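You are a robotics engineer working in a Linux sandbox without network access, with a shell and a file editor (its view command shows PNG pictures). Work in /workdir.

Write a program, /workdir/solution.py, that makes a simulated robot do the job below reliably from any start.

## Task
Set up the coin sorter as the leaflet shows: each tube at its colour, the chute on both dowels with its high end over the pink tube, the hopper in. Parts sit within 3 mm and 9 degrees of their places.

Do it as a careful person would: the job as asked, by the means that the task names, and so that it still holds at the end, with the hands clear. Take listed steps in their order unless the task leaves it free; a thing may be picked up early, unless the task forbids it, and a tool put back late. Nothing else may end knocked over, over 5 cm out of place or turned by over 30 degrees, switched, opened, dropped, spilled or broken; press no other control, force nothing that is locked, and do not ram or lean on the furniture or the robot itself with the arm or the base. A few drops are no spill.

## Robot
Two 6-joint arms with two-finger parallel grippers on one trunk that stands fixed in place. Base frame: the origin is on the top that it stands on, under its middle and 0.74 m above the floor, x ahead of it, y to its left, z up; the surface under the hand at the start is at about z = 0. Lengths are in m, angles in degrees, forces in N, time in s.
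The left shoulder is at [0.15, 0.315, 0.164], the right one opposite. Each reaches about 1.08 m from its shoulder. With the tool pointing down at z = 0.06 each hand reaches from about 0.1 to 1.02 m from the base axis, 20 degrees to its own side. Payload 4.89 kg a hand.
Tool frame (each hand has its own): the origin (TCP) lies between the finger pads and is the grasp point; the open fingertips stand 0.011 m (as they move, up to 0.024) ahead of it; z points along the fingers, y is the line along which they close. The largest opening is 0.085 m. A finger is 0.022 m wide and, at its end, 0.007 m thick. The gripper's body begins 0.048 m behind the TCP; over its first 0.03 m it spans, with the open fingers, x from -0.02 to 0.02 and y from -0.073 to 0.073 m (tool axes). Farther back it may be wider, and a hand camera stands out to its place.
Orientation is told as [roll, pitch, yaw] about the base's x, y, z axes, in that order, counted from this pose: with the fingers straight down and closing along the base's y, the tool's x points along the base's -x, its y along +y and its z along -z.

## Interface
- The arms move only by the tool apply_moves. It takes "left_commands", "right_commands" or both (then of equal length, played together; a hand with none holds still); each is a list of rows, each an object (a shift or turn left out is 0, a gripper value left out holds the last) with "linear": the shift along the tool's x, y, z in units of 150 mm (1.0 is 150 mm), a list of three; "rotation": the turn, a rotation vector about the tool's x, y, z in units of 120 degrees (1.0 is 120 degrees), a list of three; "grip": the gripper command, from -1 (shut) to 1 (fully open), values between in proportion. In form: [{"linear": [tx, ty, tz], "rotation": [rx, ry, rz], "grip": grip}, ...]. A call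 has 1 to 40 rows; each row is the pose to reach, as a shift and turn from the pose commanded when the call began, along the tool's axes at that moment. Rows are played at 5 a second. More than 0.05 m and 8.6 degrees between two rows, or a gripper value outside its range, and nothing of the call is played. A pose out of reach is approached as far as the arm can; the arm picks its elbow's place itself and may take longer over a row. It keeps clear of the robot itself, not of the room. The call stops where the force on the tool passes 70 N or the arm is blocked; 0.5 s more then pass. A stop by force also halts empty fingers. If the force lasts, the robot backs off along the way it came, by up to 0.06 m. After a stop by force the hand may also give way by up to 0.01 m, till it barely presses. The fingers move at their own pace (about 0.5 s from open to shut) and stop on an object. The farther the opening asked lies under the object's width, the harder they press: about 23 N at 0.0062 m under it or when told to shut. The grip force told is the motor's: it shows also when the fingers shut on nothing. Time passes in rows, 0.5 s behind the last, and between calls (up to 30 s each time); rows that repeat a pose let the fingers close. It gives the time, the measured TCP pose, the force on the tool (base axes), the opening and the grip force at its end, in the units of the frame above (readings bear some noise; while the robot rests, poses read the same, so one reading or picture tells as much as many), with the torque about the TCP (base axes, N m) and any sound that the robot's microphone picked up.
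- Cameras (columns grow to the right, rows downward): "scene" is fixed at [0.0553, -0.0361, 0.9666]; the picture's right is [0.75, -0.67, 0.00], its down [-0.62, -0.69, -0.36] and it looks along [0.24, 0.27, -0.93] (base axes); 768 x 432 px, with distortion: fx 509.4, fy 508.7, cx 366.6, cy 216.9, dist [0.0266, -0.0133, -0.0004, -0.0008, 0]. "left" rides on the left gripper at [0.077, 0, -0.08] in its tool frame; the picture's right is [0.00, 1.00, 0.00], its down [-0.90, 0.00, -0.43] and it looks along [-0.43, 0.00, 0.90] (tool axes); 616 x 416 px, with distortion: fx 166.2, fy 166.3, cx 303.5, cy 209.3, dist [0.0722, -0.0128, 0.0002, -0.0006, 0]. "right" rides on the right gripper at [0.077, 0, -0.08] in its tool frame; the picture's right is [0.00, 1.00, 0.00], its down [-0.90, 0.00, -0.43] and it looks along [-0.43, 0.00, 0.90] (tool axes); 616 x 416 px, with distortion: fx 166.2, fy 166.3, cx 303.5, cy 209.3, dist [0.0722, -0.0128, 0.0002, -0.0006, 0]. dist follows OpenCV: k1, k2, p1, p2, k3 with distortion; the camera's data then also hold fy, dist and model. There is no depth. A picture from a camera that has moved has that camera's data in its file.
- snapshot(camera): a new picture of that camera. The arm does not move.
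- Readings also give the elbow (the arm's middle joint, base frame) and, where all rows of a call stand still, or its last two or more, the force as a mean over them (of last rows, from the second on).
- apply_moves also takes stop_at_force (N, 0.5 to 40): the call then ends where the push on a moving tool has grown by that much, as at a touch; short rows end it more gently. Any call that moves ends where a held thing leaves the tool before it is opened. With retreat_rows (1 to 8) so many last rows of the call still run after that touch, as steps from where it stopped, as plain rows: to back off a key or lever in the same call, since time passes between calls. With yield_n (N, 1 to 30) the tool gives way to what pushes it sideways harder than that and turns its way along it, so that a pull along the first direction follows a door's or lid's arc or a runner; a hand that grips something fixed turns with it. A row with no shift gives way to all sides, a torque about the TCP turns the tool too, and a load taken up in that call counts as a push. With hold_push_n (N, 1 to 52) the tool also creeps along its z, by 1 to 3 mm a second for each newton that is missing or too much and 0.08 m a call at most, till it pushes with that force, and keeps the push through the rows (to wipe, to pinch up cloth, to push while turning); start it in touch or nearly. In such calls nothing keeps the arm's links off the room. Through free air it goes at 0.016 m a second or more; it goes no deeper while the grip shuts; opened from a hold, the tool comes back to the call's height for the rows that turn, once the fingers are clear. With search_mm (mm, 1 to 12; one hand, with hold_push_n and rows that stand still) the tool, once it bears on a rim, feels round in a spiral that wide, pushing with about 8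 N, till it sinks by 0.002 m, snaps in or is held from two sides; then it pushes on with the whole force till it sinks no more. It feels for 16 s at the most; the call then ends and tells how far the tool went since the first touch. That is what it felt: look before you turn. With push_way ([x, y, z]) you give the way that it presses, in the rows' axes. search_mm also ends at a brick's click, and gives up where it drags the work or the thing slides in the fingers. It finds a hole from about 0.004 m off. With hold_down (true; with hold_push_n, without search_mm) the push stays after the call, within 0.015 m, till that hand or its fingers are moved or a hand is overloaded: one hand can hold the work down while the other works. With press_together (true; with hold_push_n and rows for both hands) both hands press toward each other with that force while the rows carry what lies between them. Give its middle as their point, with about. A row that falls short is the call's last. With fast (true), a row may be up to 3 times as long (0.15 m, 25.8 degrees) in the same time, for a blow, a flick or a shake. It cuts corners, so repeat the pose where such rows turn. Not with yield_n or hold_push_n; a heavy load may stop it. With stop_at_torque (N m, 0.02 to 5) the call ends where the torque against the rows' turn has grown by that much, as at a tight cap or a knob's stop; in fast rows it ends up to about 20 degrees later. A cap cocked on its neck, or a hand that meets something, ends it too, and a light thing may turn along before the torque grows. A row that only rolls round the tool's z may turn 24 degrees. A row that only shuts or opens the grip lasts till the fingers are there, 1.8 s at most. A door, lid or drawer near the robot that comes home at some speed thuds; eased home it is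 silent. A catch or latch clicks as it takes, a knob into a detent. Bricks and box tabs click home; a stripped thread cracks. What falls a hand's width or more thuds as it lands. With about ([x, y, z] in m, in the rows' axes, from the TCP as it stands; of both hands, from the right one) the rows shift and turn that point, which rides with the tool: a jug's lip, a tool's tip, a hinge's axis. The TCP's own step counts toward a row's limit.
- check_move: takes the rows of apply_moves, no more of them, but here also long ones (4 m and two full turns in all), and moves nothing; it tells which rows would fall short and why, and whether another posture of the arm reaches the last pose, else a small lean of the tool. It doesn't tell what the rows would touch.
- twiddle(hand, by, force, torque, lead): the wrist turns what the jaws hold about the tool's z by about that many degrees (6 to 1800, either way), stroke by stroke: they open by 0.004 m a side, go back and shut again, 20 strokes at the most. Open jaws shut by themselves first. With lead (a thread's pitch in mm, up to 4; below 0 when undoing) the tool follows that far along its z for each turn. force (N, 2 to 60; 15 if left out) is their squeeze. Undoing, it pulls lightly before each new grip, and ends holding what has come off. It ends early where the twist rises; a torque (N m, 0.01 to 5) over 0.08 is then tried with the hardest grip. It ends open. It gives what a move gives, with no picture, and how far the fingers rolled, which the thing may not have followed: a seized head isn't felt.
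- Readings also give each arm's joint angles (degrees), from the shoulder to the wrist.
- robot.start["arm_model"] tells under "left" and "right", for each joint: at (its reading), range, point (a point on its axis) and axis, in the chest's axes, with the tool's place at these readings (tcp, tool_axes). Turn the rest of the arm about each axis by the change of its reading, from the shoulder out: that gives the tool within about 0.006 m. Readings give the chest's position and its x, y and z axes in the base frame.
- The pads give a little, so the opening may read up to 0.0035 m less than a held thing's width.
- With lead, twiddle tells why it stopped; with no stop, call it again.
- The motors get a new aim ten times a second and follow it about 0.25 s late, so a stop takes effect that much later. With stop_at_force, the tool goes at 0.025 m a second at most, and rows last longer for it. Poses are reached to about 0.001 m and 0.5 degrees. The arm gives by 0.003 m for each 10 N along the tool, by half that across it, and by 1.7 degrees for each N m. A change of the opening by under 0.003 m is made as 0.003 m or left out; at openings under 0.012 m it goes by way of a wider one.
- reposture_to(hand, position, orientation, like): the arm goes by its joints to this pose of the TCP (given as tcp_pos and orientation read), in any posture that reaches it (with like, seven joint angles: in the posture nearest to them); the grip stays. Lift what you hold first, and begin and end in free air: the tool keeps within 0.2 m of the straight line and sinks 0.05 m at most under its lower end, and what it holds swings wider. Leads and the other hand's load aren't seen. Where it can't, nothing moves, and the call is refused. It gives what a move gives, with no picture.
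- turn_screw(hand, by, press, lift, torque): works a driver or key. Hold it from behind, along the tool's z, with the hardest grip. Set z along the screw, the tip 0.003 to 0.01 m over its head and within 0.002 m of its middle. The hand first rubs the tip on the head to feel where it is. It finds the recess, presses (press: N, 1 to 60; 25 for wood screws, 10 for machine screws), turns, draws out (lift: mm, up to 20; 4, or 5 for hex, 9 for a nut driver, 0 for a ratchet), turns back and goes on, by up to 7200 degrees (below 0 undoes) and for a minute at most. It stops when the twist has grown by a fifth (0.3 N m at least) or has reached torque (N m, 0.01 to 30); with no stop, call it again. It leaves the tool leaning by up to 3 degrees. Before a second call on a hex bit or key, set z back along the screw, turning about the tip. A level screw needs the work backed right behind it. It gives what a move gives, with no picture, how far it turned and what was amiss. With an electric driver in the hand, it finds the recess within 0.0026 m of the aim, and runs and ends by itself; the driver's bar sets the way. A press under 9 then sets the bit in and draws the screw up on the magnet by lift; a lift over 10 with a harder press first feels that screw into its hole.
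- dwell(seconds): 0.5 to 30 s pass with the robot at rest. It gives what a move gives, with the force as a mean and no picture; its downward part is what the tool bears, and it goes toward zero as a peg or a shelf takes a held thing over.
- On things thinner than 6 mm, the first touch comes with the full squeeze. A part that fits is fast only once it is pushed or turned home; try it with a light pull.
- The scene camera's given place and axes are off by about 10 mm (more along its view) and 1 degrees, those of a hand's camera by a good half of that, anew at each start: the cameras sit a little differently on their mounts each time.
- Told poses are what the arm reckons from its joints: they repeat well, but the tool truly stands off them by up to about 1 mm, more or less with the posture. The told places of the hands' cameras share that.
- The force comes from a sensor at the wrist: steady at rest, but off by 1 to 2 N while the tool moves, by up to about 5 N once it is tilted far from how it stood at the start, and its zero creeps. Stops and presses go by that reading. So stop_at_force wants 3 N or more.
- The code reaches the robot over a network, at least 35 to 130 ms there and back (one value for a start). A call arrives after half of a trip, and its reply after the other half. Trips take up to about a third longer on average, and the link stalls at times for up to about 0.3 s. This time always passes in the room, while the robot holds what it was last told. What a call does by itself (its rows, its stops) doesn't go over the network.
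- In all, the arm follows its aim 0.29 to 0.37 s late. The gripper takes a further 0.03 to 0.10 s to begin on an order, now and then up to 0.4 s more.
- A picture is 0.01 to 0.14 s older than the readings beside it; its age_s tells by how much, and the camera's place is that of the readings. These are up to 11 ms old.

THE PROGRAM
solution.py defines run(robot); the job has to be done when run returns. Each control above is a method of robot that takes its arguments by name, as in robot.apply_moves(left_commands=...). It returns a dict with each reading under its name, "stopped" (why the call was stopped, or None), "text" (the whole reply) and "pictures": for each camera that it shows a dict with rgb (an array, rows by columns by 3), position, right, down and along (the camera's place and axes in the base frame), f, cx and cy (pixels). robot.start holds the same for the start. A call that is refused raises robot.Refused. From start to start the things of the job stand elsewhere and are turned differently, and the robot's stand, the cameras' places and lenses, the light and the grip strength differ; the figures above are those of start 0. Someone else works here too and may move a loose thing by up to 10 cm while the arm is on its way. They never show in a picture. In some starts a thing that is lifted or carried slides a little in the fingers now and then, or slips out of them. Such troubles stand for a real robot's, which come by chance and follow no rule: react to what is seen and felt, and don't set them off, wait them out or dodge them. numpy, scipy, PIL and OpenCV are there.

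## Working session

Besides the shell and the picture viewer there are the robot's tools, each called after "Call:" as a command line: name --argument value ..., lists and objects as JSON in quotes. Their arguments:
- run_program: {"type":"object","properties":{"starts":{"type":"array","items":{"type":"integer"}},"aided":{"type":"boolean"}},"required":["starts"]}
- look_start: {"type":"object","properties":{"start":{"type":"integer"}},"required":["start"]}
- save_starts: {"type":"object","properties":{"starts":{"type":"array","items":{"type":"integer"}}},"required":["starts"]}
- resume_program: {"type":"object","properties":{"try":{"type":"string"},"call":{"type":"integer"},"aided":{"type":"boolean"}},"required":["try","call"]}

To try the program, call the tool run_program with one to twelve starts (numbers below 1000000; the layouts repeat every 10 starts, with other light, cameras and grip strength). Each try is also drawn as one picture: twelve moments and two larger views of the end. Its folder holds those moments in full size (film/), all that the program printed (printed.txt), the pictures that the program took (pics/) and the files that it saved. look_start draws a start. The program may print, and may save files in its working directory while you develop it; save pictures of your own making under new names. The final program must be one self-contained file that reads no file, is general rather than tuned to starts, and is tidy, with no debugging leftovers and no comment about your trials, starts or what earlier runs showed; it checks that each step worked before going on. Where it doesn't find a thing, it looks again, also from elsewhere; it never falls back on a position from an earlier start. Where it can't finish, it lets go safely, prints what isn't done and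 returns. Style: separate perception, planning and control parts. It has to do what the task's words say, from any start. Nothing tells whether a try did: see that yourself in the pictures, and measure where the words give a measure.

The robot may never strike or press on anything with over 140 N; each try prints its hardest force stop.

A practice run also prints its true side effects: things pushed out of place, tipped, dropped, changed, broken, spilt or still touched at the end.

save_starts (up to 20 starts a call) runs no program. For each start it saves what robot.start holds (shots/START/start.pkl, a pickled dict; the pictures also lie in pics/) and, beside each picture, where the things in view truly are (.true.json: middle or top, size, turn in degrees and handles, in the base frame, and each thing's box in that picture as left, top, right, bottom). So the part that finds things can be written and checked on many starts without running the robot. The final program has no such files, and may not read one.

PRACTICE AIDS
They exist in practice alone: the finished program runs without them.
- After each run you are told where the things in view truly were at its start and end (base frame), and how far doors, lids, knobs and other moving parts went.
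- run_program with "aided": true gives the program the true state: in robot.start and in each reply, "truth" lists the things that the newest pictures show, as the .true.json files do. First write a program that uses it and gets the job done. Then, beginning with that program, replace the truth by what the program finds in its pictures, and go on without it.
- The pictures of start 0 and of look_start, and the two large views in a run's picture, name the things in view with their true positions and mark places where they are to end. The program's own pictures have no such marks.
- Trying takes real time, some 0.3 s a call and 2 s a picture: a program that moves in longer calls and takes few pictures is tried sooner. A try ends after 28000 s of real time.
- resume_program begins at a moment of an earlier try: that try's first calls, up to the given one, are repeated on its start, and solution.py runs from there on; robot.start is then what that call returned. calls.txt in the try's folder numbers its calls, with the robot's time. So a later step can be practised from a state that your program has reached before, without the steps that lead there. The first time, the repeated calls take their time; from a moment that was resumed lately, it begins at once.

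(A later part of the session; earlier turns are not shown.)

```bash
cd /workdir && python - <<'E'
import numpy as np, cv2, glob
D={230:((.383,.192,-104),[(.395,.241),(.387,.207),(.378,.171),(.369,.137),(.359,.102)],(.383,.192,-104),(.406,.282)),
231:((.348,.202,-93),[(.351,.254),(.348,.218),(.347,.183),(.345,.147),(.342,.11)],(.348,.203,-93),(.354,.295)),
232:((.365,.194,-72),[None,(.36,.21),(.371,.175),(.382,.142),(.393,.106)],(.365,.194,-73),(.338,.282)),
233:((.342,.168,97),[None,(.344,.152),(.339,.188),(.335,.224),(.331,.26)],(.342,.168,97),(.352,.077)),
234:((.361,.272,105),[(.375,.222),(.366,.256),(.356,.291),(.346,.325),(.337,.361)],(.361,.272,105),(.385,.184)),
235:((.352,.146,98),[(.359,.095),(.355,.13),(.349,.166),(.343,.202),(.339,.237)],(.352,.146,98),(.366,.055)),
236:((.376,.48,-94),[(.38,.532),(.378,.496),(.375,.46),(.372,.424),(.37,.389)],(.376,.481,-94),(.384,.572)),
237:((.355,.182,-99),[(.363,.233),(.358,.197),(.352,.161),(.346,.126),(.34,.091)],(.355,.182,-99),(.37,.273)),
238:((.336,.215,-92),[(.337,.266),(.337,.23),(.335,.194),(.334,.158),(.332,.123)],(.336,.215,-92),(.339,.306)),
239:((.372,.108,-103),[None,(.376,.124),(.368,.088),(.36,.053),(.352,.018)],(.373,.108,-103),(.393,.198))}
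for s,(b,t,c,h) in D.items():
    a=np.radians(b[2]); u=np.array([np.cos(a),np.sin(a)]); B=np.array(b[:2])
    e=lambda p,x: None if p is None else round(1000*float(np.linalg.norm(np.array(p)-B-x*u)),1)
    print(s,[e(p,-.052+.036*i) for i,p in enumerate(t)],'chute',e(c[:2],0),c[2]-b[2],'hopper',e(h,-.092))
def pics(s): return sorted(f for f in glob.glob(f'runs/032_start{s}/pics/*.png') if 'scene' not in f)
def lab(f,z=1):
    im=cv2.resize(cv2.imread(f),None,fx=z,fy=z); cv2.putText(im,f.split('start')[1].replace('/pics',''),(5,18),0,0.55,(0,255,255),1); return im
cv2.imwrite('dev/b032.png',np.vstack([np.hstack([lab(pics(s)[k]) for s in (232,233,239)]) for k in (-3,-2)]))
P=pics(231); print(len(P),[p.split('/')[-1][:5] for p in P[-46:]])
Q=P[-42:-14]
cv2.imwrite('dev/c032.png',np.vstack([np.hstack([lab(f,0.62) for f in Q[i:i+4]]) for i in range(0,28,4)]))
E
cmp solution.py dev/final_031.py && echo same; grep -n "#" solution.py | grep -v "====="
```

```text
230 [1.6, 0.5, 1.6, 0.8, 1.9] chute 0.0 0 hopper 1.0
231 [0.3, 0.8, 1.0, 0.9, 1.2] chute 1.0 0 hopper 1.6
232 [None, 0.8, 0.2, 1.3, 0.7] chute 0.0 -1 hopper 1.5
233 [None, 0.1, 0.6, 0.5, 0.7] chute 0.0 0 hopper 1.3
234 [0.6, 1.0, 0.4, 1.2, 0.2] chute 0.0 0 hopper 0.9
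235 [0.5, 0.8, 0.3, 1.3, 0.2] chute 0.0 0 hopper 1.2
236 [0.4, 0.9, 0.4, 0.2, 0.9] chute 1.0 0 hopper 1.6
237 [0.4, 0.9, 1.3, 0.7, 0.6] chute 0.0 0 hopper 0.6
238 [1.3, 1.1, 1.1, 1.0, 0.8] chute 0.0 0 hopper 1.0
239 [None, 0.6, 0.7, 0.7, 0.8] chute 1.0 0 hopper 0.5
97 ['217_r', '223_r', '227_r', '230_r', '235_r', '243_r', '246_r', '250_r', '253_r', '257_r', '264_r', '267_r', '271_r', '275_r', '280_r', '289_l', '292_l', '297_l', '302_l', '305_l', '309_l', '313_l', '319_l', '323_l', '326_l', '330_l', '333_l', '338_l', '344_l', '348_l', '351_l', '356_l', '360_l', '364_l', '368_l', '372_l', '378_l', '383_l', '386_l', '390_l', '393_l', '397_l', '402_l', '407_l', '410_l', '413_l']
same
17:# Geometry
186:# Models of the things and of the gripper
500:# Each part's place on the thing that bears it, how deep it sinks in to get there,
501:# and how far aside it has to be held for the camera to see past it.
600:# Perception
605:# How far a fit may leave its first guess: shifts and turns along the axes of its pivot.
611:# Colours as log(red / green) and log(blue / green): the palest and the deepest shade, and a spread.
983:    # The heights at which a load is sought while less than that share of its outline has been found.
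1079:# Planning
1090:# The room's walls are not looked for: the arms stay this side of the work's far edge and of their own feet.
1436:# Control
1639:# The job
```

View /workdir/dev/b032.png

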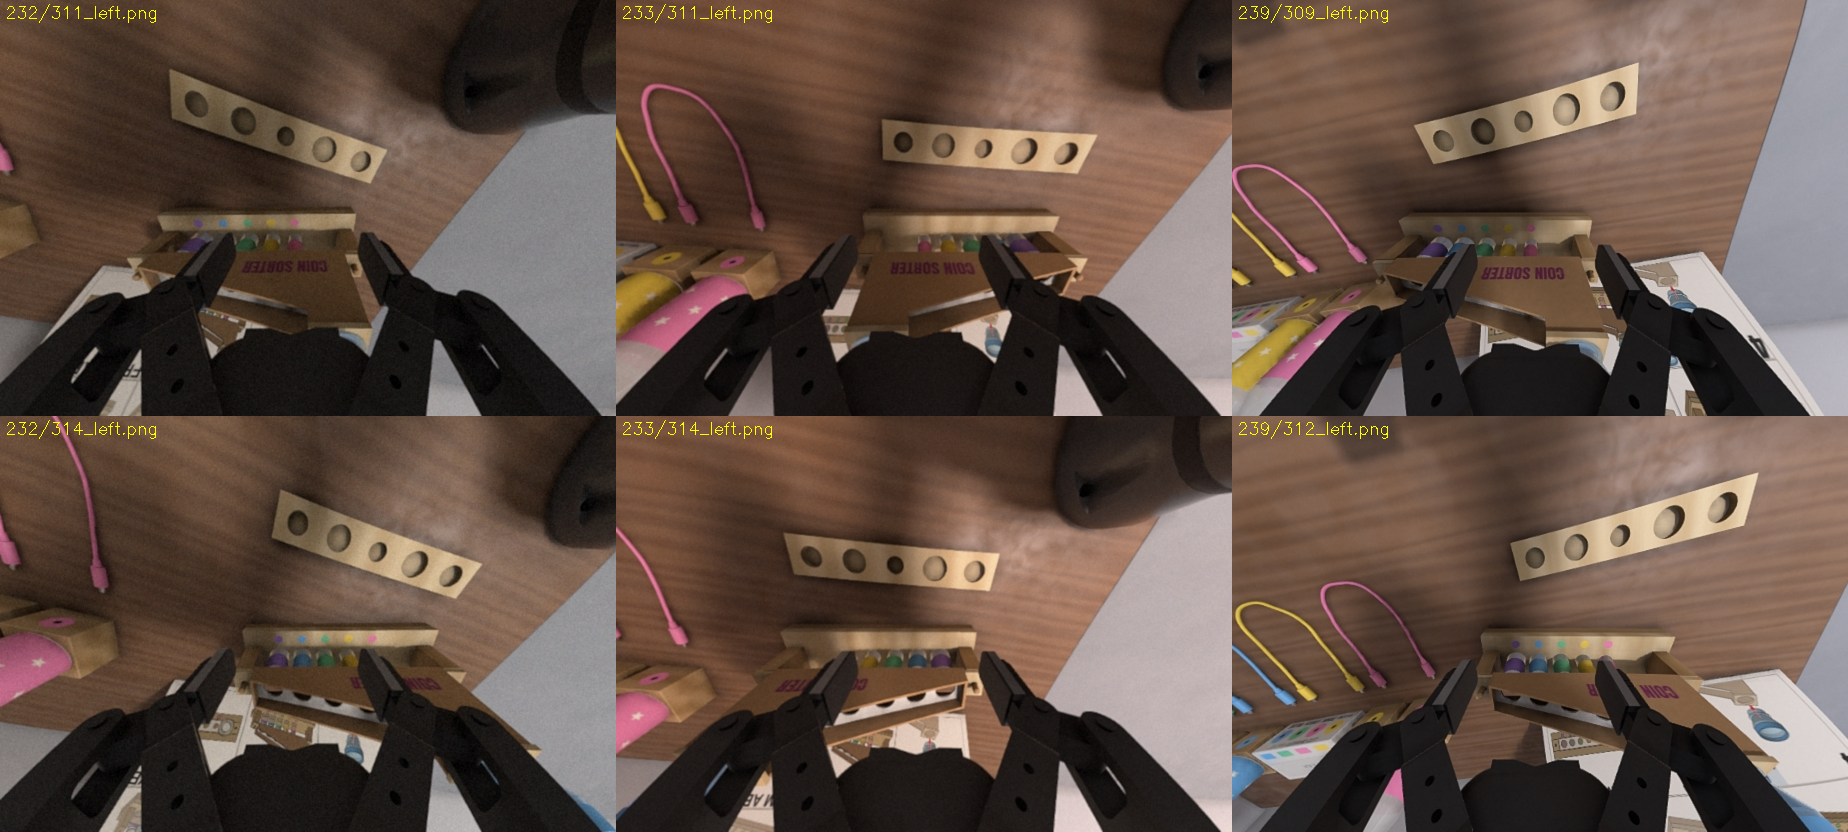

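View /workdir/dev/c032.png

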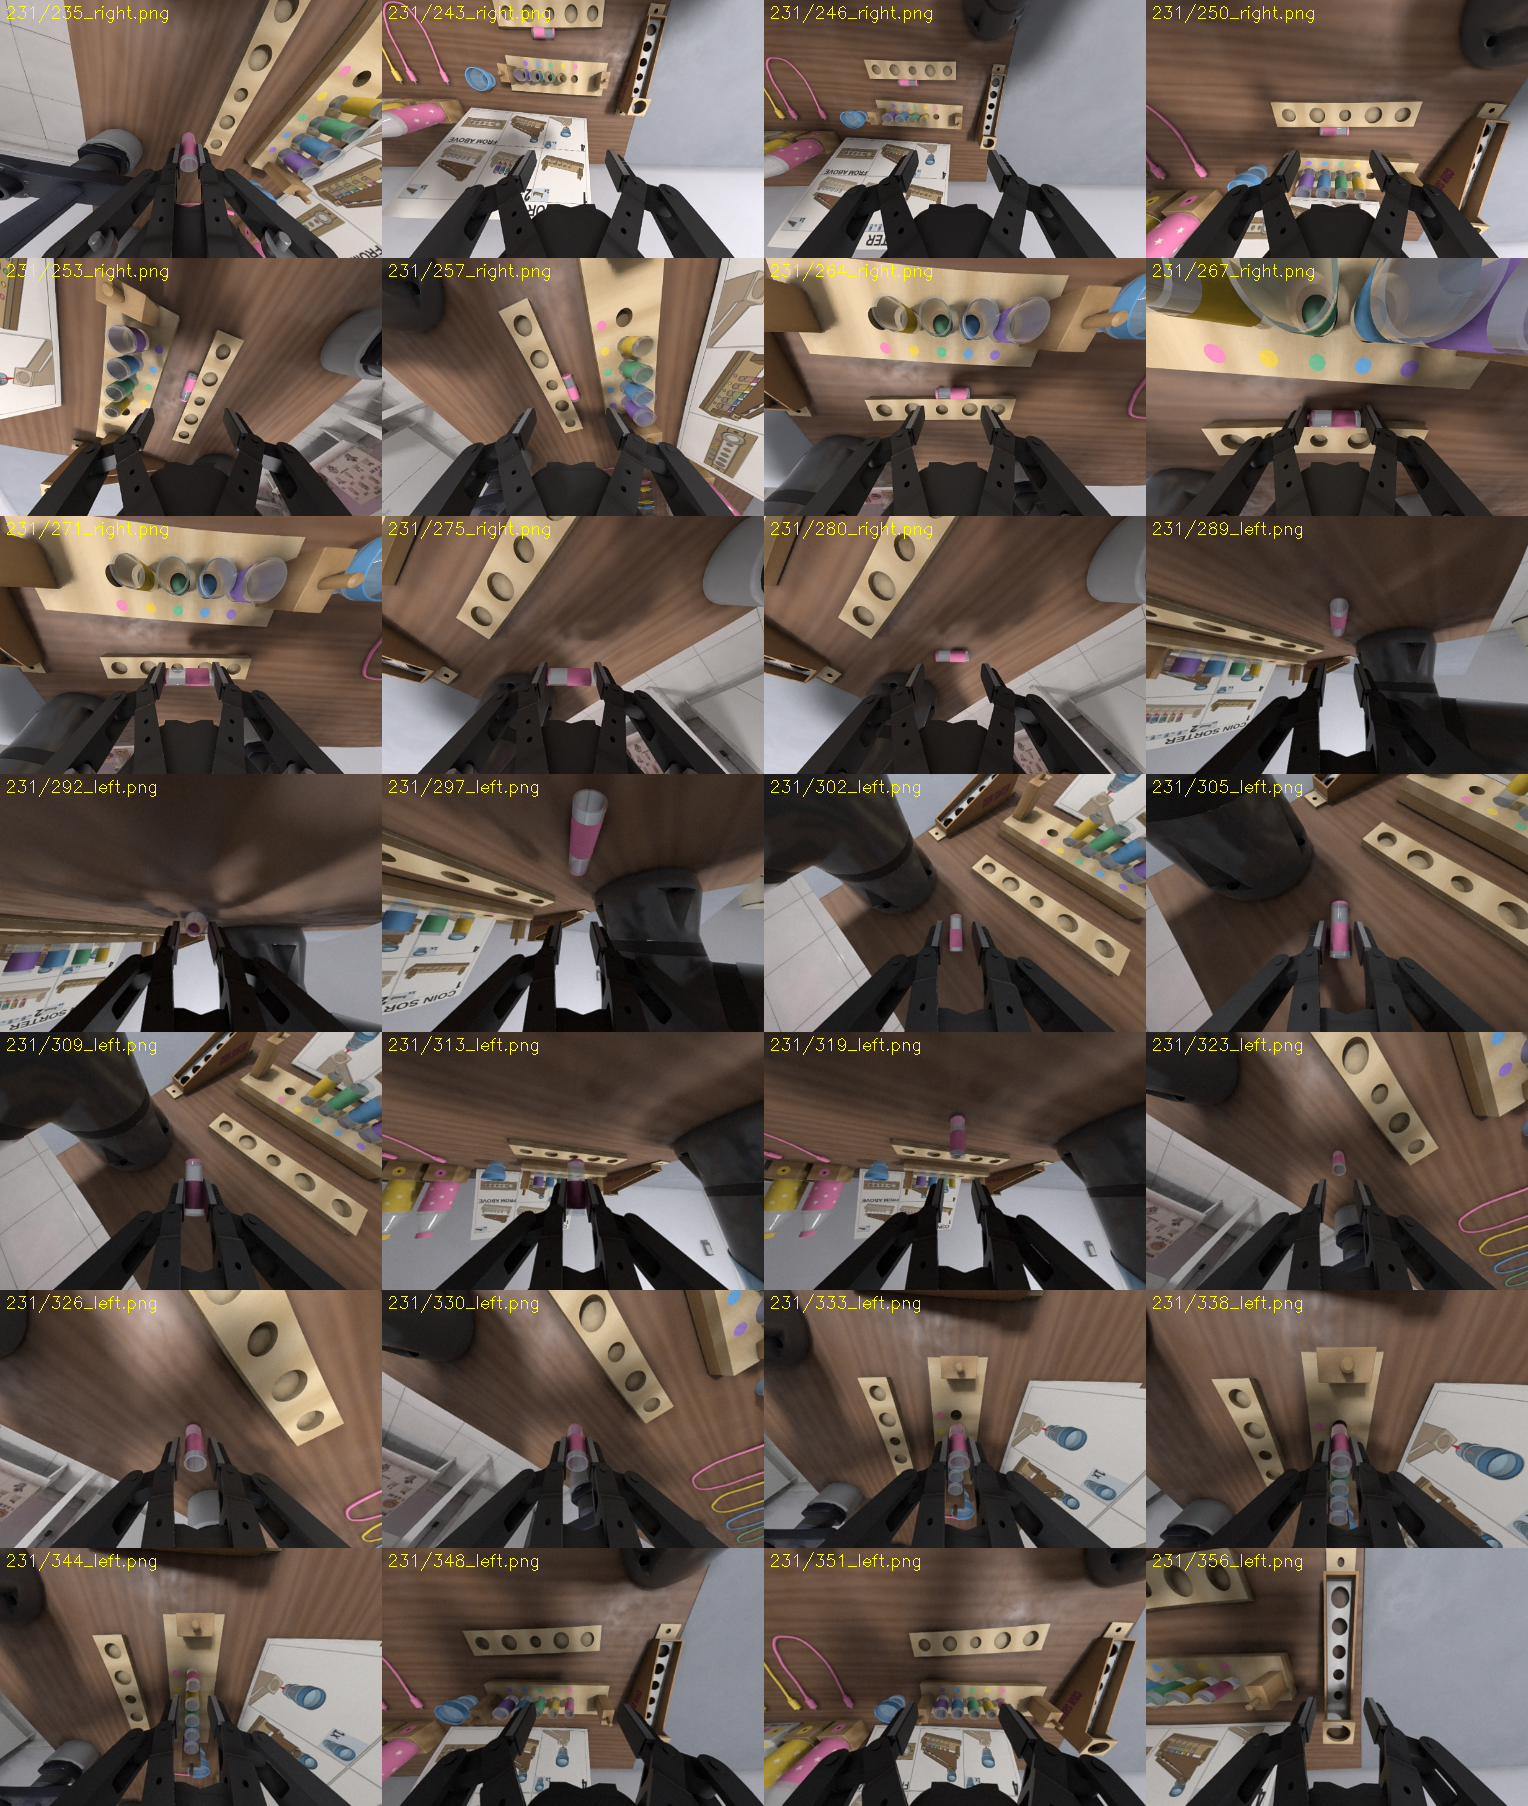

